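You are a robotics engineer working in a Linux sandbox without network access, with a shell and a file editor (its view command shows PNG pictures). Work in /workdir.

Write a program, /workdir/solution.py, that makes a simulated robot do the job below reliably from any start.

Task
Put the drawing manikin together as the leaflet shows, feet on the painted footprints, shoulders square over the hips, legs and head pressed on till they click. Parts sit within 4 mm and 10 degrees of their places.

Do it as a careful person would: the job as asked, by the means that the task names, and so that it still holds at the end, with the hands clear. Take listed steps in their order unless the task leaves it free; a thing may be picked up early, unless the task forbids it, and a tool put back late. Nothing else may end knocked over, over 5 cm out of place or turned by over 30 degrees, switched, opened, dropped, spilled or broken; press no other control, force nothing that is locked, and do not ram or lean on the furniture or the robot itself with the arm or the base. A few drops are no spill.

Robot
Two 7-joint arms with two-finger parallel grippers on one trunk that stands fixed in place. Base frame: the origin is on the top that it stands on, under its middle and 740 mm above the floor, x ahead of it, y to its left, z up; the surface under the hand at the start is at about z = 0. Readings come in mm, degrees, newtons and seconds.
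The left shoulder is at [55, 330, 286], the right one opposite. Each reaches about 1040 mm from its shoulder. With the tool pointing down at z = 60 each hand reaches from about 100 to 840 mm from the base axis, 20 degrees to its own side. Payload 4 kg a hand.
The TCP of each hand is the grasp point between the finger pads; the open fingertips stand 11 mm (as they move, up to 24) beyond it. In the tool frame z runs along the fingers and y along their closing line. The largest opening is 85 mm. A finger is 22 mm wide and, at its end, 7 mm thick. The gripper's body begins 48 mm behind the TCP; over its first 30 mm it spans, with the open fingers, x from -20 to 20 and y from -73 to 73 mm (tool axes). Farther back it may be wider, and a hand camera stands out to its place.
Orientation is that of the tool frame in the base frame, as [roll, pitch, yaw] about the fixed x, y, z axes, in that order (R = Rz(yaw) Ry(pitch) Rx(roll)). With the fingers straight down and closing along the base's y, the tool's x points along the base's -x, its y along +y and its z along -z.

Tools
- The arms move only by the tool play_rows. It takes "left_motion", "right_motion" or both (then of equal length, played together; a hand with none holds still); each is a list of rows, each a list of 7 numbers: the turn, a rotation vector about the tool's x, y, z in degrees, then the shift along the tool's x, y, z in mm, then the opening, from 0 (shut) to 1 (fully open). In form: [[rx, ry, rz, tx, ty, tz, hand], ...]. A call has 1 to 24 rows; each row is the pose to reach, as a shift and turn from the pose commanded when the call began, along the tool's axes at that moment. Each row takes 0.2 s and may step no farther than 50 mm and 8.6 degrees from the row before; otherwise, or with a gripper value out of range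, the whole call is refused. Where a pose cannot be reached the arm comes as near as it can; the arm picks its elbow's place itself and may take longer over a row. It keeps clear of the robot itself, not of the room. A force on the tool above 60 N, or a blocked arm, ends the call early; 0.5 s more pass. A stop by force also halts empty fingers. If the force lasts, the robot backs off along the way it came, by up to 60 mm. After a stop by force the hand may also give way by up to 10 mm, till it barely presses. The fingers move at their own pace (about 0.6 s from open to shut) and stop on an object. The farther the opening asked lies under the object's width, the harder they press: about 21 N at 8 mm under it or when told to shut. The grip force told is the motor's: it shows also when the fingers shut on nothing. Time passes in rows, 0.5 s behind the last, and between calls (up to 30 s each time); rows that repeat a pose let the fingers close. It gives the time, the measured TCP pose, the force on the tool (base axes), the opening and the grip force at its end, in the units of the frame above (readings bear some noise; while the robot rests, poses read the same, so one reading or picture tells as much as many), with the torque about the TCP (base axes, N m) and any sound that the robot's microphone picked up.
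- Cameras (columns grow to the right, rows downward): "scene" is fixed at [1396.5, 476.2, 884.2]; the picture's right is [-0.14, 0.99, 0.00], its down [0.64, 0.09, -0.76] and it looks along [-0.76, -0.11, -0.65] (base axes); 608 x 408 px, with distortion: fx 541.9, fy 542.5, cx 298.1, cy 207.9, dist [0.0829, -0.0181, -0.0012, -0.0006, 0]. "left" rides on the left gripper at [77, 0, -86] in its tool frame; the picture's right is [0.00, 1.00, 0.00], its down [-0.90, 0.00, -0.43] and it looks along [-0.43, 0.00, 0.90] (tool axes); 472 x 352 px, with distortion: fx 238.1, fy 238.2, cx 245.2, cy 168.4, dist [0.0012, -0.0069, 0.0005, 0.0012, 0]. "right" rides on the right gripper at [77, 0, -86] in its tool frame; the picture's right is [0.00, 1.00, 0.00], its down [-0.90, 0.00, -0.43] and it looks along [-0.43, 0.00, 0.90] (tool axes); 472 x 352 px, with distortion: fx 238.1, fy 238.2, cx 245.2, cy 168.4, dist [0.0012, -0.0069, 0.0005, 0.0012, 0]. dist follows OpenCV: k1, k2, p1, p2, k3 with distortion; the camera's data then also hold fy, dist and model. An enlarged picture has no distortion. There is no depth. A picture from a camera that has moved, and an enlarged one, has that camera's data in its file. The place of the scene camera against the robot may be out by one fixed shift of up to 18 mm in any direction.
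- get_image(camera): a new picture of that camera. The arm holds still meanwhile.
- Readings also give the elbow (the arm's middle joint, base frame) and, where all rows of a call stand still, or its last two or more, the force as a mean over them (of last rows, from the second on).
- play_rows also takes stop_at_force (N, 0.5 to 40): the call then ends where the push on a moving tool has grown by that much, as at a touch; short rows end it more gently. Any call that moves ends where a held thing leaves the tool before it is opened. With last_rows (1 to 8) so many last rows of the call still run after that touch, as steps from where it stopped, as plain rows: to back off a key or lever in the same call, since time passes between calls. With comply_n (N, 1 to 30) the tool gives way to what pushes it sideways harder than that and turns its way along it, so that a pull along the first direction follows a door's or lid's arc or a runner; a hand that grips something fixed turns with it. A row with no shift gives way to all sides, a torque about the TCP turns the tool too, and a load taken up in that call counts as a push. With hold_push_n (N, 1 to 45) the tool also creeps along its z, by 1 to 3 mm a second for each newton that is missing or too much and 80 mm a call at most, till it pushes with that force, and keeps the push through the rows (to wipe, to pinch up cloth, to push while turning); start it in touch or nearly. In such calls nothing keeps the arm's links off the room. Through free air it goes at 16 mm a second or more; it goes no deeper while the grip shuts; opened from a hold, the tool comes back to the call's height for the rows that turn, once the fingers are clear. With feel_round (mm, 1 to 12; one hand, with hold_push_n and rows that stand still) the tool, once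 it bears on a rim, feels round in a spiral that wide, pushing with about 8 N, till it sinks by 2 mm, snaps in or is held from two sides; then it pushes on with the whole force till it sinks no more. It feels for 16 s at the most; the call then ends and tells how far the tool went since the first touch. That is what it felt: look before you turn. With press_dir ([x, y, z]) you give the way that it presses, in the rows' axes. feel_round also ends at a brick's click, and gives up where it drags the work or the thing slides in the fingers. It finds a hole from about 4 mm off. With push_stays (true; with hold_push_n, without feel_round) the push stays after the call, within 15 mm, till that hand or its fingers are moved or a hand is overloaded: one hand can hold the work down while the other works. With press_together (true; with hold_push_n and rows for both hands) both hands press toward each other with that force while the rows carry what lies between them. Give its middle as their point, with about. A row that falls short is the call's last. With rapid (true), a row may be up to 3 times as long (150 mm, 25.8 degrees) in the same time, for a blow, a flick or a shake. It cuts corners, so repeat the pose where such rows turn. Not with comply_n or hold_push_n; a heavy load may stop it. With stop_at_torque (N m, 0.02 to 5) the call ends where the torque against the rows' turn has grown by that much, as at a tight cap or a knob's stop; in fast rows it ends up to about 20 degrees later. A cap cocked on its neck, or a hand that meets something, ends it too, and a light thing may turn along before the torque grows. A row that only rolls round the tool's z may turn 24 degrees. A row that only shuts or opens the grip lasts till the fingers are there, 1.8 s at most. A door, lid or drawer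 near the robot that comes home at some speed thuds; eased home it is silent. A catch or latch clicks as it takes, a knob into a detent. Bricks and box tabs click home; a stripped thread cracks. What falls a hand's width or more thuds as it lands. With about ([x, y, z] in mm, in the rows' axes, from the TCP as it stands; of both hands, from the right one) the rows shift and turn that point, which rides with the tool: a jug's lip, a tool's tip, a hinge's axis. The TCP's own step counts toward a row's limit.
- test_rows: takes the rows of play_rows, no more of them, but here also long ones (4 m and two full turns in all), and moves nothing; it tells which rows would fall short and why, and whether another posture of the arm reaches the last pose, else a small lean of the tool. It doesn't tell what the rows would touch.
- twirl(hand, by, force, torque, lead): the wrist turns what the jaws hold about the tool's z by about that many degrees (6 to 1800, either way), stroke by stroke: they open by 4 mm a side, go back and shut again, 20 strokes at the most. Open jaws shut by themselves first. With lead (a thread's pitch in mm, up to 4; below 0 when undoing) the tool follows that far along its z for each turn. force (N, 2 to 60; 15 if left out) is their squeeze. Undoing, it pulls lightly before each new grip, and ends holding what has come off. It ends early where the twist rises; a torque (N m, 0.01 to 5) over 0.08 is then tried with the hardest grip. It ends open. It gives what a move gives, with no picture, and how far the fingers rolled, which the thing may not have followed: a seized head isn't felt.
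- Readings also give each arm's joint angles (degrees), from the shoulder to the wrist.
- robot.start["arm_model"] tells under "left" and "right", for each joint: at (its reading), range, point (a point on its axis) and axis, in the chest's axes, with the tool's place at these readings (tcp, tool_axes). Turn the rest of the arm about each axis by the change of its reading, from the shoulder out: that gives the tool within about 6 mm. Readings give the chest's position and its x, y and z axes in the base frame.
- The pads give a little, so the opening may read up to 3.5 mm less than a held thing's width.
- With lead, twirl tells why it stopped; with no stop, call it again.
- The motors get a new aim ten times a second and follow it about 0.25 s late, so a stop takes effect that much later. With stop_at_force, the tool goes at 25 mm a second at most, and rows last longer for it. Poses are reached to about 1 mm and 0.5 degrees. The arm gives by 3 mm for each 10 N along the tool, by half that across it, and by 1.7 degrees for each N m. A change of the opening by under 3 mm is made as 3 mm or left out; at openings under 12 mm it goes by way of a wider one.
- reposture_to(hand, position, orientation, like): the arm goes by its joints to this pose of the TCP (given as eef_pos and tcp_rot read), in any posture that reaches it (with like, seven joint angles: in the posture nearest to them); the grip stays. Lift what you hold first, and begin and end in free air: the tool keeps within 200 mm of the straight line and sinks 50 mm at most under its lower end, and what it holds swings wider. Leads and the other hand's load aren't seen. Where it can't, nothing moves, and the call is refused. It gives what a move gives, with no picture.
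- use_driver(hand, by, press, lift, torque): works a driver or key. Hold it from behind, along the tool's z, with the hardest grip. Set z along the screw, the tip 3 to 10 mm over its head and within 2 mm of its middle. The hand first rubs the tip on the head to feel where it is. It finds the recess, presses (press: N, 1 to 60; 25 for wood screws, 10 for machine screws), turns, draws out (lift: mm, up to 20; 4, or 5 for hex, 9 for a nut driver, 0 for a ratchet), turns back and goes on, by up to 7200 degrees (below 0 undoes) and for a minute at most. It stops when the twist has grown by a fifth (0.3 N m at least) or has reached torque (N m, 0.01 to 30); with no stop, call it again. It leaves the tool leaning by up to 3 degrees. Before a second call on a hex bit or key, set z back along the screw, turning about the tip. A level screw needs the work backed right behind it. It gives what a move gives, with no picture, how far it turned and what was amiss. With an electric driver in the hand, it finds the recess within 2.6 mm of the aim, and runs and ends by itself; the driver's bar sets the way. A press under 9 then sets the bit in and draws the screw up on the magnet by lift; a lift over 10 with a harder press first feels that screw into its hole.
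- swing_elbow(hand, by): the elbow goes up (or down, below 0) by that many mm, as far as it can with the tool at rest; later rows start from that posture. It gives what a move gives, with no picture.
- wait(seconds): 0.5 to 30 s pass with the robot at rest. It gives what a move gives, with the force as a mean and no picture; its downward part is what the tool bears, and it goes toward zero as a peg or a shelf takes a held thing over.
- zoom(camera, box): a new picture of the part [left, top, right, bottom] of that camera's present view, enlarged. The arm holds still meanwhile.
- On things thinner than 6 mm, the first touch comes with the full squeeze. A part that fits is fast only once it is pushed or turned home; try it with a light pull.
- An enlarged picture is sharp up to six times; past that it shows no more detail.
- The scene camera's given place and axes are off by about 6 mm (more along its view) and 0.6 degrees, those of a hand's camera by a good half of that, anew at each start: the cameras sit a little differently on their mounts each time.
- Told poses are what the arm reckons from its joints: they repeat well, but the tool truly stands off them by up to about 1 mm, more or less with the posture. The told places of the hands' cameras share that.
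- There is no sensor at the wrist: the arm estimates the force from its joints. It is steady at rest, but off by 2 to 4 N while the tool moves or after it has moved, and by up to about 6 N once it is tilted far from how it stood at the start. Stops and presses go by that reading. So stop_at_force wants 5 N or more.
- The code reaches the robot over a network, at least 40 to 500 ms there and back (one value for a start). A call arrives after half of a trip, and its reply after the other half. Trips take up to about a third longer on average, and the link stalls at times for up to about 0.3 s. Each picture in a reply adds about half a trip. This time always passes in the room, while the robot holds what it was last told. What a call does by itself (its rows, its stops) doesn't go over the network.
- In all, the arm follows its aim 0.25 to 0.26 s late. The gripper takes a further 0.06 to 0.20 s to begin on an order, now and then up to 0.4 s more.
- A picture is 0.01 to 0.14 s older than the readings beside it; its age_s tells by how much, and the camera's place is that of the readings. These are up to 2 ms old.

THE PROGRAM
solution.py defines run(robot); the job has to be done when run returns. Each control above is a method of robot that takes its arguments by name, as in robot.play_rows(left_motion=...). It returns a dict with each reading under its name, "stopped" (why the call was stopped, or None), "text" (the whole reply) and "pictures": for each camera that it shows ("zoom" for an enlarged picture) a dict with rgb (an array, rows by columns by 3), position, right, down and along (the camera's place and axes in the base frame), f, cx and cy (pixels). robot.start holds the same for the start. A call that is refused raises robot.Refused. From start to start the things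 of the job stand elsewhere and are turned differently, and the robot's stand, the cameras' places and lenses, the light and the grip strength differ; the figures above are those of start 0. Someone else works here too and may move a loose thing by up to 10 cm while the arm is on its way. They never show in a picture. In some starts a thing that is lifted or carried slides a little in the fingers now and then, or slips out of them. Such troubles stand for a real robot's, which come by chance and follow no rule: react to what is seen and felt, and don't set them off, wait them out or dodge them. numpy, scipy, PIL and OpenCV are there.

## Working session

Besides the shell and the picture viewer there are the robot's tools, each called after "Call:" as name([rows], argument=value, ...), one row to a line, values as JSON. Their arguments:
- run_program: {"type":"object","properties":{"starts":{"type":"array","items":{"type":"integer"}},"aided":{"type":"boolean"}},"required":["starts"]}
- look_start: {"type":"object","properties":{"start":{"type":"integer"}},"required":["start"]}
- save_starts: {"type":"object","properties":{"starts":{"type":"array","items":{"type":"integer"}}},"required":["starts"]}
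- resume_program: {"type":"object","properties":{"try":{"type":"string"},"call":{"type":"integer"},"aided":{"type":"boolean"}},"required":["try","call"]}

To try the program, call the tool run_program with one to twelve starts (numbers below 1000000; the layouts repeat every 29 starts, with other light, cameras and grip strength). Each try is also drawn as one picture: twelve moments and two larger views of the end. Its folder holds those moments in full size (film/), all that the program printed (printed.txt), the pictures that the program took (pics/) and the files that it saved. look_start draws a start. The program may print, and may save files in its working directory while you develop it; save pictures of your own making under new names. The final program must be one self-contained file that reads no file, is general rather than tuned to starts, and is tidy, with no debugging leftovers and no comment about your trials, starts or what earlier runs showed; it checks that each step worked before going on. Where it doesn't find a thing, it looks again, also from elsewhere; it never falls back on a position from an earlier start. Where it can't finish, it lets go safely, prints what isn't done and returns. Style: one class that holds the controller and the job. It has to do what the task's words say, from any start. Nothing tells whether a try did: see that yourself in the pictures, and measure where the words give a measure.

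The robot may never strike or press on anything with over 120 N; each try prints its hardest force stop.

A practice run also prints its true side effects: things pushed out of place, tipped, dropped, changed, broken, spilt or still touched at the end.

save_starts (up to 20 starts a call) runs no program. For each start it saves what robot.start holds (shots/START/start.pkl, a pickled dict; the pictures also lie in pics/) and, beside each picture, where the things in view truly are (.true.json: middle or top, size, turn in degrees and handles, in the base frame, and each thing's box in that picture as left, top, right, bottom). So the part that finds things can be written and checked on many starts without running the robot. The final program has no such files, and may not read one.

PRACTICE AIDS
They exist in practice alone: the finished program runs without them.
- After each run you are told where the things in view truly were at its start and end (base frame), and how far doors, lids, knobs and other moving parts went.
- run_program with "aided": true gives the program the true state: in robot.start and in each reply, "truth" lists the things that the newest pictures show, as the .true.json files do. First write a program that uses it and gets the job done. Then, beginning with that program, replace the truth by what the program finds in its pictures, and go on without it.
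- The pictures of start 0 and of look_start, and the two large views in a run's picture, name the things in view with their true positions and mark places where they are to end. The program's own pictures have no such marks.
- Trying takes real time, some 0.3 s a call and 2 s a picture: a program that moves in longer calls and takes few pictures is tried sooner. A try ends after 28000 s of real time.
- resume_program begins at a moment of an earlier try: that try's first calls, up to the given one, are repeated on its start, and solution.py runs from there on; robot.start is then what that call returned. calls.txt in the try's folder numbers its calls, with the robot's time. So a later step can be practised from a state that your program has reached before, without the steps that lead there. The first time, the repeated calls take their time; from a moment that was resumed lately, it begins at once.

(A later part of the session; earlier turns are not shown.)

```bash
cd /workdir; cat src/10_head.py src/30_motion.py
```

```text
"""Puts the drawing manikin together. Lengths are in mm, angles in degrees unless noted."""
from types import SimpleNamespace

import cv2
import numpy as np
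from scipy.sparse.csgraph import dijkstra
from scipy.spatial import ConvexHull
from scipy.spatial.distance import cdist
from scipy.spatial.transform import Rotation

HANDS = ("left", "right")
UP = np.array([0.0, 0.0, 1.0])
MAX_OPENING = 85.0


# ---------------------------------------------------------------- poses

def unit(v):
    v = np.asarray(v, float)
    return v / np.maximum(np.linalg.norm(v, axis=-1, keepdims=True), 1e-9)


def pose(position=(0, 0, 0), axes=None):
    """A 4x4 pose."""
    result = np.eye(4)
    result[:3, 3] = position
    if axes is not None:
        result[:3, :3] = axes
    return result


def turn(axis, degrees):
    """A 4x4 turn about 'x', 'y' or 'z'."""
    i, j = {"x": (1, 2), "y": (2, 0), "z": (0, 1)}[axis]
    c, s = np.cos(np.radians(degrees)), np.sin(np.radians(degrees))
    result = np.eye(4)
    result[i, i], result[i, j], result[j, i], result[j, j] = c, -s, s, c
    return result


def shift(x=0.0, y=0.0, z=0.0):
    return pose((x, y, z))


def inverse(a):
    return pose(-a[:3, :3].T @ a[:3, 3], a[:3, :3].T)


def apply(a, points):
    return np.asarray(points, float) @ a[:3, :3].T + a[:3, 3]


def heading(a):
    return float(np.degrees(np.arctan2(a[1, 0], a[0, 0])))


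def angle_between(u, v):
    return float(np.degrees(np.arccos(np.clip(unit(u) @ unit(v), -1, 1))))


def wrap(degrees, period=360.0):
    return (degrees + period / 2) % period - period / 2


def apart(a, b):
    """Distance and angle between two poses."""
    cosine = (np.sum(a[:3, :3] * b[:3, :3]) - 1) / 2
    return np.linalg.norm(a[:3, 3] - b[:3, 3]), np.degrees(np.arccos(np.clip(cosine, -1, 1)))


def between(a, b, long_way=False, step=45.0, step_angle=8.0):
    """Poses from a (left out) to b; long_way rolls the tool the other way round."""
    x, y, z, w = Rotation.from_matrix(a[:3, :3].T @ b[:3, :3]).as_quat()
    roll = wrap(2 * np.degrees(np.arctan2(z, w)))
    lean = Rotation.from_matrix(b[:3, :3] @ turn("z", -roll)[:3, :3] @ a[:3, :3].T).as_rotvec()
    if long_way:
        roll -= np.copysign(360, roll)
    way = b[:3, 3] - a[:3, 3]
    turning = np.hypot(roll, np.degrees(np.linalg.norm(lean)))
    count = int(max(np.linalg.norm(way) / step, turning / step_angle)) + 1
    return [pose(a[:3, 3] + way * s, Rotation.from_rotvec(lean * s).as_matrix() @ a[:3, :3]) @ turn("z", roll * s)
            for s in np.arange(1, count + 1) / count]


def block(place, half=(0, 0, 0), radius=0.0):
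    """An obstacle: a box about a pose, grown all round by a radius."""
    return SimpleNamespace(place=place, half=np.array(half, float), radius=radius)


def rod(a, b, radius):
    a, b = np.asarray(a, float), np.asarray(b, float)
    axes = Rotation.align_vectors([b - a], [UP])[0].as_matrix()
    return block(pose((a + b) / 2, axes), (0, 0, np.linalg.norm(b - a) / 2), radius)


def gaps(points, radii, blocks, far=60.0):
    """For each set of spheres (n, k, 3), its gap to each obstacle (n, blocks), capped at far."""
    result = np.full((len(points), len(blocks)), far)
    if not len(points):
        return result
    middles = points.mean(0)
    spread = np.linalg.norm(points - middles, axis=2).max(0) + radii
    for i, b in enumerate(blocks):
        near = box_distance(middles, b) - spread < far
        if near.any():
            result[:, i] = np.minimum((box_distance(points[:, near], b) - radii[near]).min(1), far)
    return result


def box_distance(points, b):
    out = np.abs((points - b.place[:3, 3]) @ b.place[:3, :3]) - b.half
    return np.sqrt((np.maximum(out, 0) ** 2).sum(-1)) + np.minimum(out.max(-1), 0) - b.radius


# ---------------------------------------------------------------- the robot's build

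CAMERA_MOUNT = pose((77, 0, -86), np.array([[0, 1, 0], [-0.9035, 0, -0.4286], [-0.4286, 0, 0.9035]]).T)
UPPER_ARM, FOREARM, WRIST_TO_TCP = 420.8, 314.4, 309.5


def fingertip(opening):
    """How far the fingertips stand beyond the TCP."""
    return min(24.0, np.sqrt(57.15 ** 2 - (opening / 2 - 4.9) ** 2) - 32.0)


def hand_spheres(opening):
    """Spheres (x, y, z, radius) in the tool frame that cover the gripper, camera and wrist."""
    tip, side = fingertip(opening), opening / 2
    spheres = [(0, 0, -80, 42), (0, 0, -125, 46), (0, 0, -170, 48), (0, 0, -215, 48), (0, 0, -262, 48),
               (50, 0, -112, 22), (88, -12, -104, 25), (88, 12, -104, 25),
               (-55, -10, -125, 25), (-55, 10, -125, 25), (58, -22, -195, 28), (58, 22, -195, 28)]
    for s in (-1, 1):
        spheres += [(x, s * (side + 3.5), tip - z, 3.8) for x in (-7.5, 0, 7.5) for z in (3.8, 12, 21)]
        spheres += [(x, s * (side + 9), tip - 36, 9) for x in (-6, 6)]
        spheres += [(0, s * (side + 17), tip - 54, 18), (0, s * (38 + side * 0.4), -66, 20)]
    return np.array(spheres, float)


def euler_zyz(axes, flipped):
    """Angles of the turns about z, y and z that give each of these matrices."""
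    first = np.arctan2(axes[:, 1, 2], axes[:, 0, 2]) + flipped * np.pi
    second = np.arccos(np.clip(axes[:, 2, 2], -1, 1)) * (1 - 2 * flipped)
    third = np.arctan2(axes[:, 2, 1], -axes[:, 2, 0]) + flipped * np.pi
    return wrap(np.degrees(np.stack([first, second, third], 1)))


def read_arm(model, chest):
    """The arm's joint axes and tool pose with all joints at zero, in the base frame."""
    moved, points, axes = chest, [], []
    for point, axis, reading in zip(model["point"], unit(model["axis"]), model["at"]):
        points.append(apply(moved, point))
        axes.append(moved[:3, :3] @ axis)
        back = Rotation.from_rotvec(-axis * np.radians(reading)).as_matrix()
        moved = moved @ pose(point - back @ point, back)
    axes = np.array(axes)
    cross = np.array([np.cross(np.eye(3), axis) for axis in axes])
    tool = moved @ pose(model["tcp"], Rotation.from_matrix(np.array(model["tool_axes"]).T).as_matrix())
    return SimpleNamespace(points=np.array(points), axes=axes, cross=cross, tool=tool,
                           signs=np.sign(axes.sum(1)), limits=np.array(model["range"], float),
                           shoulder=np.array([*points[0][:2], points[1][2]]))


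def forward(arm, joints):
    """Joint points (n, 7, 3), joint axes (n, 7, 3) and tool poses (n, 4, 4) for joint angles (n, 7)."""
    count, radians = len(joints), np.radians(joints)
    turned, moved = np.tile(np.eye(3), (count, 1, 1)), np.zeros((count, 3))
    points, axes = np.empty((count, 7, 3)), np.empty((count, 7, 3))
    for i in range(7):
        points[:, i], axes[:, i] = turned @ arm.points[i] + moved, turned @ arm.axes[i]
        a = radians[:, i, None, None]
        turned = turned @ (np.eye(3) + np.sin(a) * arm.cross[i] + (1 - np.cos(a)) * (arm.cross[i] @ arm.cross[i]))
        moved = points[:, i] - turned @ arm.points[i]
    tools = np.tile(np.eye(4), (count, 1, 1))
    tools[:, :3, :3], tools[:, :3, 3] = turned @ arm.tool[:3, :3], turned @ arm.tool[:3, 3] + moved
    return points, axes, tools


def approach(arm, joints, goal, rounds=3):
    """Least joint motion toward a tool pose, as the arm itself does it; also tells the miss."""
    for i in range(rounds + 1):
        points, axes, tools = forward(arm, joints)
        spin = Rotation.from_matrix(goal[:3, :3] @ tools[:, :3, :3].transpose(0, 2, 1)).as_rotvec()
        miss = np.hstack([goal[:3, 3] - tools[:, :3, 3], 300 * spin])
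        if i == rounds:
            return joints, np.linalg.norm(miss, axis=1)
        jacobian = np.concatenate([np.cross(axes, tools[:, None, :3, 3] - points), 300 * axes], 2)
        square = jacobian.transpose(0, 2, 1) @ jacobian + 25 * np.eye(6)
        joints = joints + np.degrees(jacobian @ np.linalg.solve(square, miss[..., None]))[..., 0]


def postures(arm, goal):
    """Joint angles that reach a tool pose, for a range of elbow places."""
    way = goal[:3, 3] - WRIST_TO_TCP * goal[:3, 2] - arm.shoulder
    reach = np.linalg.norm(way)
    if not 250 < reach < UPPER_ARM + FOREARM - 6:
        return np.empty((0, 7))
    along = way / reach
    above = unit(UP - along * along[2])
    swivel = np.radians(np.arange(-75, 76, 12.5))[:, None]
    foot = (UPPER_ARM ** 2 - FOREARM ** 2 + reach ** 2) / (2 * reach)
    outward = np.cos(swivel) * above + np.sin(swivel) * np.cross(along, above)
    elbow = foot * along + np.sqrt(UPPER_ARM ** 2 - foot ** 2) * outward
    upper, lower = unit(elbow), unit(way - elbow)
    hinge = unit(np.cross(upper, lower))
    upper_axes, lower_axes = (np.stack([np.cross(hinge, z), hinge, z], 2) for z in (upper, lower))
    bend = np.degrees(np.arccos((upper * lower).sum(1)))[:, None]
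    wrist = lower_axes.transpose(0, 2, 1) @ goal[:3, :3] @ arm.tool[:3, :3].T
    joints = np.vstack([np.hstack([euler_zyz(upper_axes, i), bend, euler_zyz(wrist, j)])
                        for i in (0, 1) for j in (0, 1)]) * arm.signs
    joints = joints[limit_room(arm, joints) > 0]
    if len(joints):
        joints, miss = approach(arm, joints, goal)
        joints = joints[miss < 1.5]
    return joints


def hanging_postures(arm, count, rng):
    """Random postures with the tool pointing straight down."""
    joints = np.zeros((count, 7))
    joints[:, :4] = rng.uniform((-170, -55, -150, 60), (170, 55, 150, 140), (count, 4))
    joints[::2, 1] = rng.uniform(-32, -20, len(joints[::2]))
    joints[:, 6] = rng.uniform(-150, 150, count)
    _, axes, tools = forward(arm, joints)
    hinge, along = axes[:, 3] * arm.signs[3], tools[:, :3, 2]
    joints[:, 4] = np.degrees(np.arctan2(-hinge[:, 2], -np.cross(hinge, along)[:, 2])) * arm.signs[4]
    joints[:, 5] = np.degrees(np.arccos(-along[:, 2])) * arm.signs[5]
    return joints[limit_room(arm, joints) > 5]


def limit_room(arm, joints):
    """How far the nearest joint is from its end."""
    return np.minimum(joints - arm.limits[:, 0], arm.limits[:, 1] - joints).min(-1)


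def link_spheres(points):
    """Centres and radii of spheres along upper arm and forearm."""
    shoulder, elbow, wrist = points[:, 1], points[:, 3], points[:, 5]
    centres = [shoulder + (elbow - shoulder) * s for s in (0.45, 0.62, 0.8, 1.0)]
    centres += [elbow + (wrist - elbow) * s for s in (0.2, 0.4, 0.6, 0.8, 1.0)]
    return np.stack(centres, 1), np.array([52, 52, 58, 75, 55, 48, 48, 52, 62.0])


class ManikinBuilder:
    """The controller and the job."""

    def __init__(self, robot):
        self.robot = robot
        self.readings = dict(robot.start)
        chest = pose(robot.start["chest position"], np.array(robot.start["chest axes"]).T)
        self.arms = {hand: read_arm(robot.start["arm_model"][hand], chest) for hand in HANDS}
        self.opening = {hand: min(robot.start[hand + "_grip_width"], MAX_OPENING) for hand in HANDS}
        self.load = {hand: None for hand in HANDS}
        self.setup()

    # ------------------------------------------------------------ readings

    def call(self, name, **arguments):
        reply = getattr(self.robot, name)(**arguments)
        self.readings.update(reply)
        return reply

    def tool(self, hand):
        axes = Rotation.from_euler("xyz", self.readings[hand + "_tcp_rot"], degrees=True).as_matrix()
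        return pose(self.readings[hand + "_eef_pos"], axes)

    def joints(self, hand):
        return np.array(self.readings[hand + "_joint angles"], float)

    def width(self, hand):
        return float(self.readings[hand + "_grip_width"])

    def force(self, hand):
        return np.array(self.readings[hand + "_contact_force"], float)

    # ------------------------------------------------------------ clearance

    def robot_blocks(self, hand):
        """The trunk, both arms' pedestals and the other arm."""
        other = HANDS[1 - HANDS.index(hand)]
        points, _, tools = forward(self.arms[other], self.joints(other)[None])
        blocks = [rod((0, 0, 0), (0, 0, 70), 62), rod((0, 0, 0), (0, 0, 900), 35)]
        blocks += [rod(arm.shoulder * (1, 1, 0), arm.shoulder, 55) for arm in self.arms.values()]
        blocks += [rod(points[0, 1], points[0, 3], 65), rod(points[0, 3], points[0, 5], 65),
                   rod(points[0, 5], apply(tools[0], (0, 0, -100)), 60),
                   block(tools[0] @ shift(20, 0, -100), (75, 50, 105), 22)]
        return blocks

    def room(self, hand, joints, blocks, spheres):
        """For each posture, its gap to each obstacle and, last, how far its joints are from their ends."""
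        arm = self.arms[hand]
        points, _, tools = forward(arm, joints)
        on_hand = spheres[:, :3] @ tools[:, :3, :3].transpose(0, 2, 1) + tools[:, None, :3, 3]
        on_links, radii = link_spheres(points)
        found = gaps(np.concatenate([on_hand, on_links], 1), np.r_[spheres[:, 3], radii], blocks)
        return np.column_stack([found, np.minimum(6 * (limit_room(arm, joints) - 1), 60)])

    def path_room(self, hand, joints, path, blocks, spheres):
        """The room (steps, n, obstacles) along a path of rows from each posture, and the postures at its end."""
        traced, reached = [joints], [np.ones(len(joints), bool)]
        for goal in path:
            joints, miss = approach(self.arms[hand], joints, goal, 2)
            traced.append(joints)
            reached.append(reached[-1] & (miss < 2.5))
        room = self.room(hand, np.vstack(traced), blocks, spheres).reshape(len(traced), len(joints), -1)
        room[~np.array(reached)] = -1e3
        return room, joints

    # ------------------------------------------------------------ motion

    def play(self, hand, path, opening=None, **options):
        """Plays tool poses as rows. Returns the last reply."""
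        if opening is not None:
            self.opening[hand] = opening
        grip = float(np.clip(self.opening[hand] / MAX_OPENING, 0, 1))
        start = self.tool(hand)
        size = int(np.ceil(len(path) / np.ceil(len(path) / 21)))
        for first in range(0, len(path), size):
            steps = [inverse(start) @ goal for goal in path[first:first + size]]
            rows = [[*Rotation.from_matrix(s[:3, :3]).as_rotvec(degrees=True).tolist(), *s[:3, 3].tolist(), grip]
                    for s in steps]
            reply = self.call("play_rows", **{hand + "_motion": rows}, **options)
            start = start @ steps[-1]
            if reply["stopped"] or apart(self.tool(hand), start)[0] > 15:
                break
        return reply

    def line(self, hand, goal, step=45.0, opening=None, **options):
        return self.play(hand, between(self.tool(hand), goal, step=step), opening, **options)

    def set_grip(self, hand, opening):
        return self.play(hand, [self.tool(hand)], opening)

    def lifted(self, hand, tool, height):
        """The tool pose raised to a height and drawn to where the arm reaches it."""
        result = tool.copy()
        result[2, 3] = max(tool[2, 3], height)
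        way = result[:3, 3] - WRIST_TO_TCP * result[:3, 2] - self.arms[hand].shoulder
        out = np.linalg.norm(way[:2])
        farthest = np.sqrt(max(690.0 ** 2 - way[2] ** 2, 1.0))
        if height > tool[2, 3] and out > farthest:
            result[:2, 3] -= way[:2] * (1 - farthest / out)
        return result

    @staticmethod
    def roomy(room, tight_start=True, tight_end=True):
        """Whether paths keep a margin, which may dwindle only toward an end that is tight anyway."""
        wanted, ramp = np.full(room.shape, 12.0), 1.5 * np.arange(len(room))[:, None, None]
        if tight_start:
            wanted = np.minimum(wanted, room[0] - 1 + ramp)
        if tight_end:
            wanted = np.minimum(wanted, np.maximum(room[-1], 2.0) - 1 + ramp[::-1])
        return (room >= wanted).all((0, 2))

    def can_sweep(self, hand, a, b, blocks, spheres):
        """Whether the joints can turn evenly from one posture to another, the tool near its straight line."""
        sweep = np.linspace(a, b, int(np.abs(b - a).max() / 4) + 3)
        places = forward(self.arms[hand], sweep)[2][:, :3, 3]
        straight = np.linspace(places[0], places[-1], len(places))
        return (np.linalg.norm(places - straight, axis=1).max() < 150
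                and places[:, 2].min() > straight[:, 2].min() - 30
                and self.roomy(self.room(hand, sweep, blocks, spheres)[:, None], tight_end=False)[0])

    def find_detour(self, hand, start, goals, blocks, spheres):
        """Postures that lead from one to any of some others, by way of a roadmap of random ones."""
        nodes = hanging_postures(self.arms[hand], 9000, np.random.default_rng(1))
        nodes = nodes[self.room(hand, nodes, blocks, spheres).min(1) >= 16][:900]
        nodes = np.vstack([start, goals, nodes])
        weighted = nodes * (1, 2, 0.7, 1, 0.4, 0.5, 0.25)
        lengths = cdist(weighted, weighted)
        cost = np.where(lengths < np.sort(lengths, 1)[:, [min(30, len(nodes) - 1)]], lengths + 15, 0)
        cost, sound = np.maximum(cost, cost.T), set()
        for _ in range(150):
            total, before = dijkstra(cost, indices=0, return_predecessors=True)
            route = [1 + int(np.argmin(total[1:len(goals) + 1]))]
            if not np.isfinite(total[route[0]]):
                return None
            while route[0]:
                route.insert(0, before[route[0]])
            for i, j in set(zip(route, route[1:])) - sound:
                if self.can_sweep(hand, nodes[i], nodes[j], blocks, spheres):
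                    sound.add((i, j))
                else:
                    cost[i, j] = cost[j, i] = 0
            if sound.issuperset(zip(route, route[1:])):
                return self.straighten(hand, nodes[route], blocks, spheres)
        return None

    def straighten(self, hand, route, blocks, spheres):
        """A route of postures without needless stops or wrist turns; its start is left out."""
        even = route.copy()
        even[:, 6] = np.linspace(route[0, 6], route[-1, 6], len(route))
        if all(self.can_sweep(hand, a, b, blocks, spheres) for a, b in zip(even, even[1:])):
            route = even
        kept = [0]
        while kept[-1] < len(route) - 1:
            kept.append(next(j for j in range(len(route) - 1, kept[-1], -1) if j == kept[-1] + 1
                             or self.can_sweep(hand, route[kept[-1]], route[j], blocks, spheres)))
        return list(route[kept[1:]])

    def plan_travel(self, hand, goal, then, blocks, spheres, detours):
        """A way to a pose, as rows, postures and rows again, that leaves the arm fit for what follows.

        then(joints) tells for each posture at the goal whether the next moves can be made from it."""
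        start, now = self.tool(hand), self.joints(hand)[None]
        ends = postures(self.arms[hand], goal)
        if not len(ends) or not then(ends).any() or self.room(hand, ends, blocks, spheres).min(1).max() < 1:
            return None
        heights = [h for h in (0, 120, 200, 280, 360, 440) if h == 0 or h > min(start[2, 3], goal[2, 3])]
        tops = [(self.lifted(hand, start, h), self.lifted(hand, goal, h)) for h in heights]
        for long_way in (False, True):
            for a, b in tops:
                path = between(start, a, step=30) + between(a, b, long_way) + between(b, goal, step=30)
                room, end = self.path_room(hand, now, path, blocks, spheres)
                if self.roomy(room)[0] and then(end)[0]:
                    return path, [], []
        open_ways = []
        for a, b in tops:
            rise, sink = between(start, a, step=30), between(b, goal, step=30)
            room, top = self.path_room(hand, now, rise, blocks, spheres)
            options = postures(self.arms[hand], b)
            if not self.roomy(room)[0] or room[-1, 0, :-1].min() < 6 or not len(options):
                continue
            room, end = self.path_room(hand, options, sink, blocks, spheres)
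            fit = self.roomy(room, tight_start=False)
            if fit.any():
                fit[fit] = then(end[fit])
            options = options[fit]
            cost = np.abs(options - top).max(1) - 2 * room[0, fit].min(1) + np.abs(options[:, 4])
            for option in options[np.argsort(cost)]:
                if self.can_sweep(hand, top[0], option, blocks, spheres):
                    return rise, [option], sink
            if len(options):
                open_ways.append((abs(b[2, 3] - 300), rise, top, options, sink))
        for _, rise, top, options, sink in sorted(open_ways, key=lambda way: way[0])[:2 * detours]:
            route = self.find_detour(hand, top, options, blocks, spheres)
            if route:
                return rise, route, sink
        return None

    def travel(self, hand, goal, then=None, opening=None, detours=True):
        """Takes the tool to a pose round everything known. Tells whether it got there."""
        then = then or (lambda joints: np.ones(len(joints), bool))
        for _ in range(4):
            spheres = self.moving_spheres(hand, opening)
            way = self.plan_travel(hand, goal, then, self.obstacles(hand), spheres, detours)
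            if way is None:
                return False
            first, route, last = way
            if (self.follow(hand, first, opening) and all(self.reposture(hand, joints) for joints in route)
                    and self.follow(hand, last, opening)):
                return True
        return False

    def follow(self, hand, path, opening):
        """Plays a path, if it moves at all. Tells whether the tool is at its end."""
        path = [p for p, q in zip(path, [self.tool(hand)] + path) if max(apart(p, q)) > 0.5]
        if not path and opening not in (None, self.opening[hand]):
            path = [self.tool(hand)]
        if not path:
            return True
        reply = self.play(hand, path, opening)
        distance, angle = apart(self.tool(hand), path[-1])
        return not reply["stopped"] and distance < 4 and angle < 2

    def reposture(self, hand, joints):
        """Turns the joints to a posture. Tells whether they got there."""
        goal = forward(self.arms[hand], joints[None])[2][0]
        orientation = Rotation.from_matrix(goal[:3, :3]).as_euler("xyz", degrees=True)
        try:
            reply = self.call("reposture_to", hand=hand, position=goal[:3, 3].tolist(),
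                              orientation=orientation.tolist(), like=joints.tolist())
        except self.robot.Refused:
            return False
        return not reply["stopped"] and np.abs(self.joints(hand) - joints).max() < 5

    def moving_spheres(self, hand, opening=None):
        """Spheres that cover the hand, as it is and as it is to open, and what it holds."""
        spheres = [hand_spheres(self.width(hand))]
        if opening is not None:
            spheres.append(hand_spheres(opening))
        if self.load[hand] is not None:
            spheres.append(self.load[hand].spheres)
        return np.vstack(spheres)
```

```bash
cd /workdir; cat dev/exp.py dev/fake.py dev/show.py dev/rectify.py; cat /tmp/f.py; cat solution.py
```

```text
"""helpers for exploration with truth"""
import pickle,time
for f in ('10_head','30_motion'): exec(compile(open(f'/workdir/src/{f}.py').read(),f,'exec'))
np.set_printoptions(precision=1,suppress=True,linewidth=170)
def down(p,yaw,tilt=0): return pose(p)@turn('z',yaw)@turn('y',tilt)@turn('x',180)
class X(ManikinBuilder):
    def setup(s):
        s.log=[];s.truth=s.robot.start['truth'];s.gone=[]
        b=s.thing('board');s.board=pose([*b['centre'][:2],0])@turn('z',b['yaw'])
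    def thing(s,name,i=0): return [t for t in s.truth if name in t['name']][i]
    def obstacles(s,hand):
        B=s.robot_blocks(hand)+[block(shift(0,0,-500),(2000,2000,500)),block(s.board@shift(0,0,5),(380,150,5))]
        B+=[block(s.board@shift(0,532+500,0),(2000,500,2000)),block(s.board@shift(0,270+500,730+500),(2000,500,500)),block(s.board@shift(0,430+500,500),(2000,500,80))]
        for t in s.truth:
            T=pose(t['centre'])@turn('z',t['yaw'])
            if 'board' in t['name'] or any(t is g for g in s.gone): continue
            if t['name']=='leaflet': B.append(block(T@shift(0,-30,0)@turn('x',-26),(210,5,150),5))
            else: B.append(block(T,np.array(t['size'])/2))
        return B
    def call(s,name,**k):
        t0=time.time();r=super().call(name,**k)
        h=k.get('hand') or ('left' if 'left_motion' in k else 'right')
        if 'clock' in r:
            print(name[:4],h[0],len(k.get(h+'_motion',[])),s.tool(h)[:3,3],'q',np.round(s.joints(h)).astype(int),'F',s.force(h),'w',s.width(h),r[h+'_gripper_force'],r['clock'],[l for l in r['text'].split('\n') if not l.startswith(('left_','right_','chest','clock')) and 'joints allow' not in l] or '')
            if 'like' in k: print('     like',np.round(k['like']).astype(int))
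        return r
    def view(s,target,az,el,dist,roll=0,up=0):
        a=-np.array([np.cos(np.radians(az))*np.cos(np.radians(el)),np.sin(np.radians(az))*np.cos(np.radians(el)),np.sin(np.radians(el))])
        r=np.array([-np.sin(np.radians(az)),np.cos(np.radians(az)),0])
        return pose(np.array(target)-a*dist,np.c_[r,np.cross(a,r),a])@turn('z',roll)@turn('x',-up)@inverse(CAMERA_MOUNT)
    def shot(s,cam,target=None,radius=None,tag=''):
        if target is None: r=s.robot.zoom(camera=cam,box=[0,0,472,352])
        else:
            if cam=='scene':
                p=s.robot.start['pictures']['scene'];C=pose(p['position'],np.c_[p['right'],p['down'],p['along']]);f,cx,cy,W,H=p['f'],p['cx'],p['cy'],608,408
            else: C=s.tool(cam)@CAMERA_MOUNT;f,cx,cy,W,H=238.1,245.2,168.4,472,352
            v=apply(inverse(C),target);u=v[:2]/v[2]*f+[cx,cy];k=radius/v[2]*f
            try: r=s.robot.zoom(camera=cam,box=[float(x) for x in(max(0,u[0]-k),max(0,u[1]-k),min(W,u[0]+k),min(H,u[1]+k))])
            except s.robot.Refused as e: print('no shot',tag,e);return
        p=dict(r['pictures']['zoom']);p.update(tag=tag,hand=cam,tool={k:s.tool(k) for k in HANDS},width={k:s.width(k) for k in HANDS},truth=r.get('truth'))
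        s.log.append(p);pickle.dump(s.log,open('log.pkl','wb'));return p
    def go(s,h,T,**k):
        t0=time.time();ok=s.travel(h,T,**k)
        if not ok: print('TRAVEL FAILED',h,T[:3,3])
        return ok
"""kinematic stand-in for the robot: no pictures, no contact"""
import pickle,json,numpy as np
from exp import *
class Fake:
    class Refused(Exception): pass
    def __init__(s,k):
        s.start=pickle.load(open(f'/workdir/shots/{k}/start.pkl','rb'));T={}
        for c in['scene','left','right']:
            for t in json.load(open(f'/workdir/shots/{k}/pics/000_{c}.true.json'))['things']: T[(t['name'],tuple(t['centre']))]=t
        s.start['truth']=list(T.values());s.r={k:v for k,v in s.start.items() if k not in('pictures','truth','arm_model')}
        chest=pose(s.start['chest position']);s.arms={h:read_arm(s.start['arm_model'][h],chest) for h in HANDS}
    def put(s,h,q,dt):
        T=forward(s.arms[h],q[None])[2][0];s.r[h+'_joint angles']=q;s.r[h+'_eef_pos']=T[:3,3];s.r[h+'_tcp_rot']=Rotation.from_matrix(T[:3,:3]).as_euler('xyz',degrees=True)
        s.r['clock']=round(s.r['clock']+dt,1);s.r['text']='';return dict(s.r)
    def play_rows(s,**k):
        h='left' if 'left_motion' in k else 'right';q=np.array(s.r[h+'_joint angles'],float)[None];T=forward(s.arms[h],q)[2][0];rows=k[h+'_motion'];prev=np.eye(4)
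        assert 1<=len(rows)<=24
        for r in rows:
            D=pose(r[3:6],Rotation.from_rotvec(r[:3],degrees=True).as_matrix());d,a=apart(D,prev);assert d<=50 and a<=8.6,(d,a);prev=D
            q=approach(s.arms[h],q,T@D)[0]
        s.r[h+'_grip_width']=rows[-1][6]*85;return s.put(h,q[0],.2*len(rows)+.8)
    def reposture_to(s,hand,like,**k): return s.put(hand,np.array(like),1+np.abs(np.array(like)-s.r[hand+'_joint angles']).max()/17)
    def zoom(s,**k): return {'pictures':{'zoom':{}}}
import sys,pickle,numpy as np,cv2
def sheet(ims,cols,path='/tmp/a.png',scale=1):
    h=max(i.shape[0] for i in ims);w=max(i.shape[1] for i in ims);rows=(len(ims)+cols-1)//cols
    W=np.zeros((h*rows,w*cols,3),np.uint8)
    for k,i in enumerate(ims): W[(k//cols)*h:(k//cols)*h+i.shape[0],(k%cols)*w:(k%cols)*w+i.shape[1]]=i
    if scale!=1: W=cv2.resize(W,None,fx=scale,fy=scale,interpolation=cv2.INTER_AREA if scale<1 else cv2.INTER_CUBIC)
    cv2.imwrite(path,W[...,::-1])
if __name__=='__main__':
    L=pickle.load(open(sys.argv[1],'rb'));idx=eval(sys.argv[2]) if len(sys.argv)>2 and sys.argv[2]!='-' else range(len(L))
    ims=[]
    for i in idx:
        im=L[i]['rgb'].copy();cv2.putText(im,f"{i} {L[i].get('tag','')}",(3,14),0,.5,(255,0,255),1);ims.append(im)
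    sheet(ims,int(sys.argv[3]) if len(sys.argv)>3 else 3,scale=float(sys.argv[4]) if len(sys.argv)>4 else 1)
from exp import *; from show import *
def proj(p,X):
    v=(np.asarray(X,float)-p['position'])@np.c_[p['right'],p['down'],p['along']]
    u=v[...,:2]/np.maximum(v[...,2:],1e-3)*p['f']+[p['cx'],p['cy']];return u
def plane(p,o,ex,ey,xr,yr,s,g=5,gamma=.7):
    x=np.arange(xr[0]*s,xr[1]*s)/s;y=np.arange(yr[1]*s,yr[0]*s,-1)/s
    u=proj(p,np.array(o)+x[None,:,None]*np.array(ex)+y[:,None,None]*np.array(ey)).astype(np.float32)
    im=cv2.remap(p['rgb'],u[...,0],u[...,1],cv2.INTER_CUBIC);im=(255*(im/255.)**gamma).astype(np.uint8);o=im.copy()
    for a in range(int(np.ceil(xr[0]/g))*g,int(xr[1]),g):
        k=int((a-xr[0])*s);cv2.line(o,(k,0),(k,9999),(0,255,255))
        if a%(2*g)==0: cv2.putText(im,str(a),(k,10),0,.35,(255,0,255))
    for a in range(int(np.ceil(yr[0]/g))*g,int(yr[1]),g):
        k=int((yr[1]-a)*s);cv2.line(o,(0,k),(9999,k),(0,255,255));cv2.putText(im,str(a),(0,k),0,.35,(255,0,255))
    return cv2.addWeighted(im,.8,o,.2,0)
import sys;sys.path.insert(0,'/workdir/dev');sys.path.insert(0,'/workdir')
import os;os.chdir('/tmp')
from fake import *;import solution
solution.run(Fake(int(sys.argv[1])))
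import sys; sys.path.insert(0,'/workdir/dev')
from exp import *
def run(robot):
    b=X(robot);h='right'
    def look(eye,target,hand='left'):
        eye=np.array(eye,float);d=eye-target
        for roll in (180,0,90,-90):
            T=b.view(target,np.degrees(np.arctan2(d[1],d[0])),np.degrees(np.arcsin(unit(d)[2])),np.linalg.norm(d),roll)
            if b.travel(hand,T): return True
        print('NO LOOK',eye,target)
    b.go(h,down([429,-348,300],170))
    for eye,t in [([450,-20,480],[60,-330,640]),([430,60,770],[60,-330,660]),([350,-60,620],[-200,-250,640]),([600,-60,450],[400,-800,640])]:
        if look(eye,np.array(t,float)):
            b.shot('left',tag='room');b.shot('left',b.readings['right_elbow'],200,tag='elbow');b.log[-1]['q']=b.joints(h)
    P=np.array([560,-330,250.])
    if b.go(h,down(P+[0,0,-50],135),opening=40) and look([380,-60,300],P+[0,0,60]):
        for y in (124,34):
            if b.go(h,down(P+[0,0,-50],y)): b.shot('left',P+[0,0,80],190,tag='hand')
    A=np.array([217,-207,85.])
    for eye in ([400,-24,130],[330,-94,290]):
        if look(eye,A):
            b.shot('left',A,72,'rack')
            for p in ([243,-233,125],[243,-233,85],[243,-233,42]): b.shot('left',p,27,'arm')
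    Q=np.array([600,-350,230.])
    for name,i,gz,yaw in [('head',0,42,None),('chest',0,52,90),('hips',0,42,90),('leg',0,118,90)][:2]:
        t=b.thing(name,i);c=np.array(t['centre'],float);T=pose(c)@turn('z',t['yaw'])
        if name=='leg': c=apply(T,[0,9.5,0])
        if name=='arm': c=apply(T,[6.5,0,0])
        b.gone=[];b.go('left',down([330,200,330],160))
        for y in ([t['yaw']+180,t['yaw']] if yaw else [90,135,45,0,180]):
            G=down([c[0],c[1],gz],y)
            b.gone=[t];blocks=b.obstacles(h);b.gone=[]
            then=lambda q:b.path_room(h,q,between(shift(0,0,70)@G,G,step=25),blocks,hand_spheres(45))[0].min((0,2))>0
            if b.go(h,shift(0,0,70)@G,opening=45,then=then): break
        else: continue
        b.shot(h,t['centre'],max(t['size'])*.6,name)
        if name=='arm':
            b.shot(h,[217,-207,135],55,'rack')
        b.line(h,G,step=25);b.set_grip(h,0);b.gone=[t]
        b.line(h,shift(0,0,50)@G,step=20)
        b.load[h]=SimpleNamespace(spheres=np.array([[0,0,z,10] for z in np.arange(10,gz-t['foot_top_z'][0],15)]))
        b.shot(h,apply(b.tool(h),[0,0,gz-t['centre'][2]]),max(t['size'])*.6,name+' held')
        mid=t['centre'][2]-gz
        if b.go(h,down(Q,135)@shift(0,0,mid)) and look(Q+[-190,190,0],Q):
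            for y in (135,45):
                if name in ('hips','leg'): break
                if not b.go(h,down(Q,y)@shift(0,0,mid)): continue
                b.shot('left',Q,max(max(t['size'])*.58,24),name)
                if name=='arm':
                    for dz in(-42,0,42): b.shot('left',Q+[0,0,dz],28,name)
            S=down(Q+[0,0,60+(60 if name in('arm','leg') else 0)],135)@shift(0,0,mid);foot=apply(S,[0,0,gz-t['foot_top_z'][0]])
            if b.go(h,S) and look(Q+[-150,150,-70],foot):
                b.shot('left',foot,30,name+' under')
                if name=='arm': b.shot('left',S[:3,3],30,name+' under')
        b.go('left',down([330,200,330],160))
        if not b.go(h,shift(0,0,50)@G,then=then): return
        b.line(h,shift(0,0,.5)@G,step=8,stop_at_force=10);b.set_grip(h,45);b.load[h]=None;b.line(h,shift(0,0,70)@G)
```

```bash
cd /workdir; ls runs/003_start6 runs/003_start6/pics shots/6 shots/6/pics; cat shots/6/pics/000_scene.true.json | head -c 3000; python3 dev/show.py runs/009_start18/log.pkl "range(10,23)" 4 1
```

```text
runs/003_start6:
calls.txt
film
film.png
leaf.png
leaf1.png
leaf2.png
leaf3.png
leaf4.png
parts.png
pics
plinth.png
printed.txt
rack.png
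solution.py

runs/003_start6/pics:
000_left.json
000_left.png
000_right.json
000_right.png
000_scene.json
000_scene.png
001_zoom.json
001_zoom.png
002_zoom.json
002_zoom.png
003_zoom.json
003_zoom.png
004_zoom.json
004_zoom.png
005_zoom.json
005_zoom.png
006_zoom.json
006_zoom.png
007_zoom.json
007_zoom.png
008_zoom.json
008_zoom.png

shots/6:
pics
start.pkl

shots/6/pics:
000_left.json
000_left.png
000_left.true.json
000_right.json
000_right.png
000_right.true.json
000_scene.json
000_scene.png
000_scene.true.json
{"time_s": 0.0, "things": [{"name": "manikin hips", "centre": [387.0, -447.0, 41.0], "size": [54.0, 32.0, 62.0], "yaw": -19.0, "tilt": 0, "foot_top_z": [10.0, 72.0], "box": [236, 154, 264, 178]}, {"name": "waist ball", "centre": [721.0, -327.0, 10.0], "size": [28.0, 28.0, 20.0], "yaw": -12.0, "tilt": 180, "foot_top_z": [0.0, 20.0], "box": [164, 342, 180, 359]}, {"name": "manikin chest", "centre": [521.0, -484.0, 47.0], "size": [57.0, 34.0, 73.0], "yaw": -122.0, "tilt": 0, "foot_top_z": [10.0, 83.0], "box": [171, 185, 194, 218]}, {"name": "manikin arm", "centre": [239.0, -229.0, 81.0], "size": [32.0, 19.0, 118.0], "yaw": -45.0, "tilt": 3, "foot_top_z": [22.0, 141.0], "box": [388, 152, 411, 182]}, {"name": "manikin arm", "centre": [195.0, -185.0, 81.0], "size": [32.0, 19.0, 118.0], "yaw": 135.0, "tilt": 3, "foot_top_z": [22.0, 141.0], "box": [427, 149, 450, 179]}, {"name": "manikin neck", "centre": [287.0, -344.0, 16.0], "size": [15.0, 15.0, 12.0], "yaw": -85.0, "tilt": 0, "foot_top_z": [10.0, 22.0], "box": [322, 157, 331, 167]}, {"name": "manikin leg", "centre": [462.0, -527.0, 80.0], "size": [23.0, 42.0, 139.0], "yaw": 13.0, "tilt": 0, "foot_top_z": [10.0, 149.0], "box": [177, 142, 202, 177]}, {"name": "manikin leg", "centre": [594.0, -448.0, 80.0], "size": [23.0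, 42.0, 139.0], "yaw": -168.0, "tilt": 0, "foot_top_z": [10.0, 149.0], "box": [144, 224, 185, 257]}, {"name": "manikin head", "centre": [289.0, -196.0, 28.0], "size": [27.0, 27.0, 36.0], "yaw": -169.0, "tilt": 0, "foot_top_z": [10.0, 47.0], "box": [382, 202, 397, 218]}, {"name": "weighted plinth", "centre": [429.0, -348.0, 26.0], "size": [124.0, 124.0, 32.0], "yaw": 135.0, "tilt": 0, "foot_top_z": [10.0, 42.0], "box": [240, 182, 309, 250]}, {"name": "manikin work board", "centre": [451.0, -327.0, 68.0], "size": [760.0, 300.0, 135.0], "yaw": 135.0, "tilt": 0, "foot_top_z": [0.0, 135.0], "box": [59, 140, 486, 336]}, {"name": "leaflet", "centre": [305.0, -612.0, 133.0], "size": [420.0, 193.0, 265.0], "yaw": 138.0, "tilt": 0, "foot_top_z": [0.0, 265.0], "box": [51, -4, 328, 146]}]}
```

View /tmp/a.png

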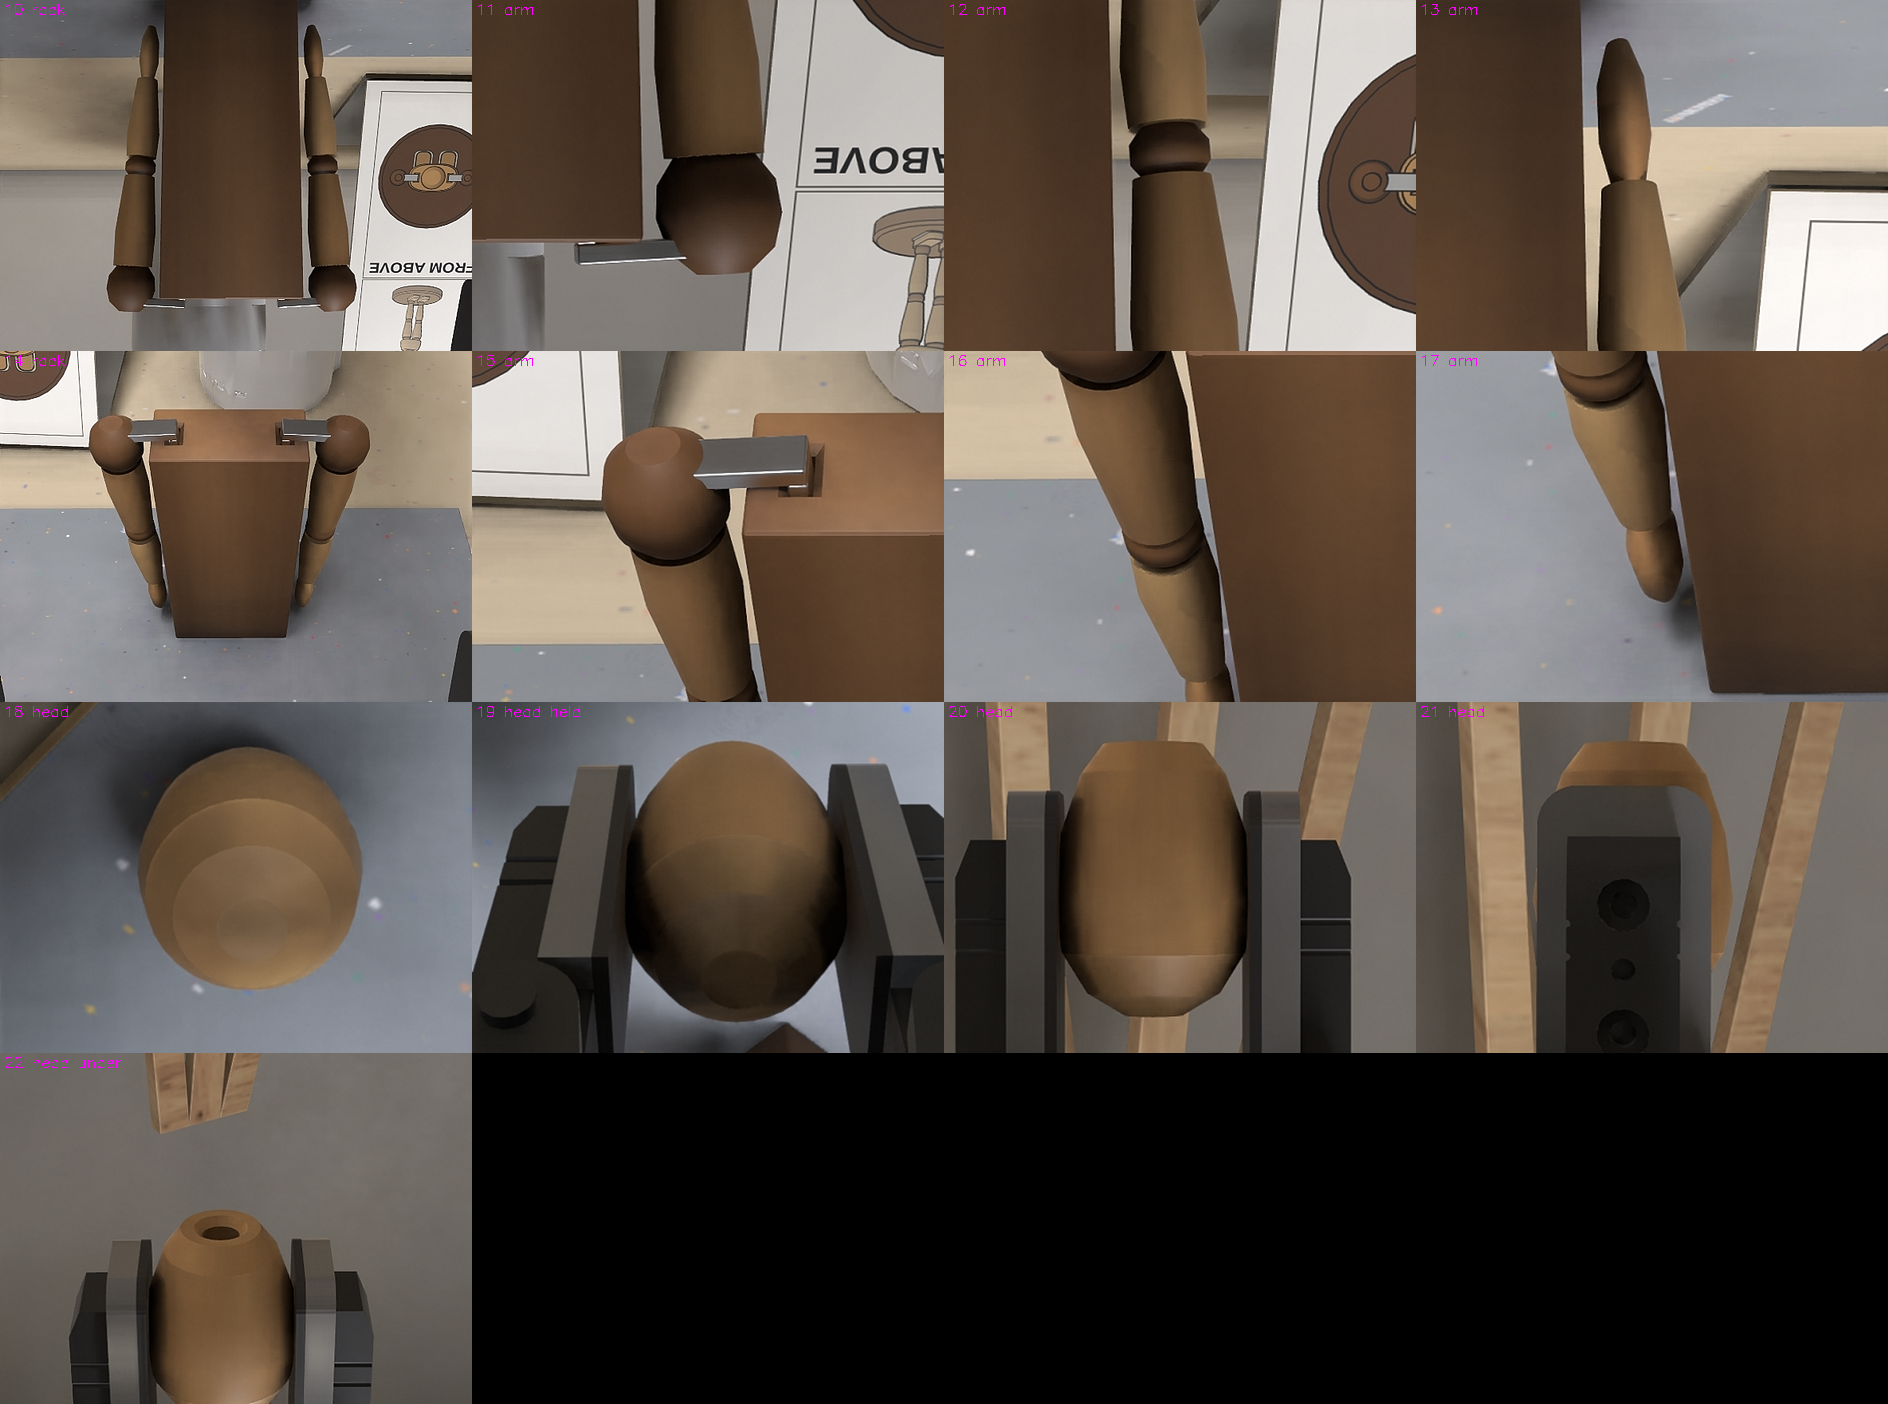

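View /workdir/start0/pics/000_scene.png

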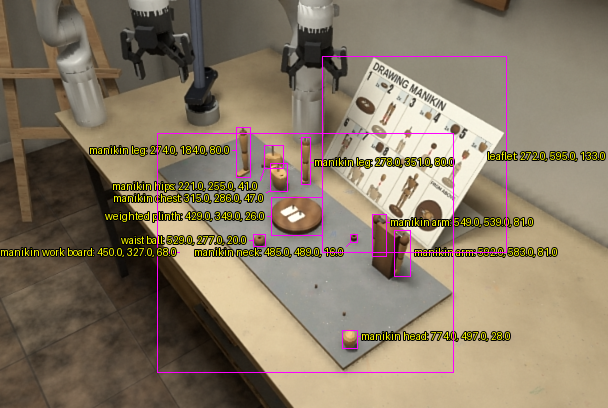

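```bash
cd /workdir; python3 dev/show.py runs/008_start6/log.pkl "[0,2,5,8,13,14,18,22,23,24,25,26,27,28,29,30,31,33,34,35]" 4 1; cp /tmp/a.png /tmp/b.png
```

```text
(no output)
```

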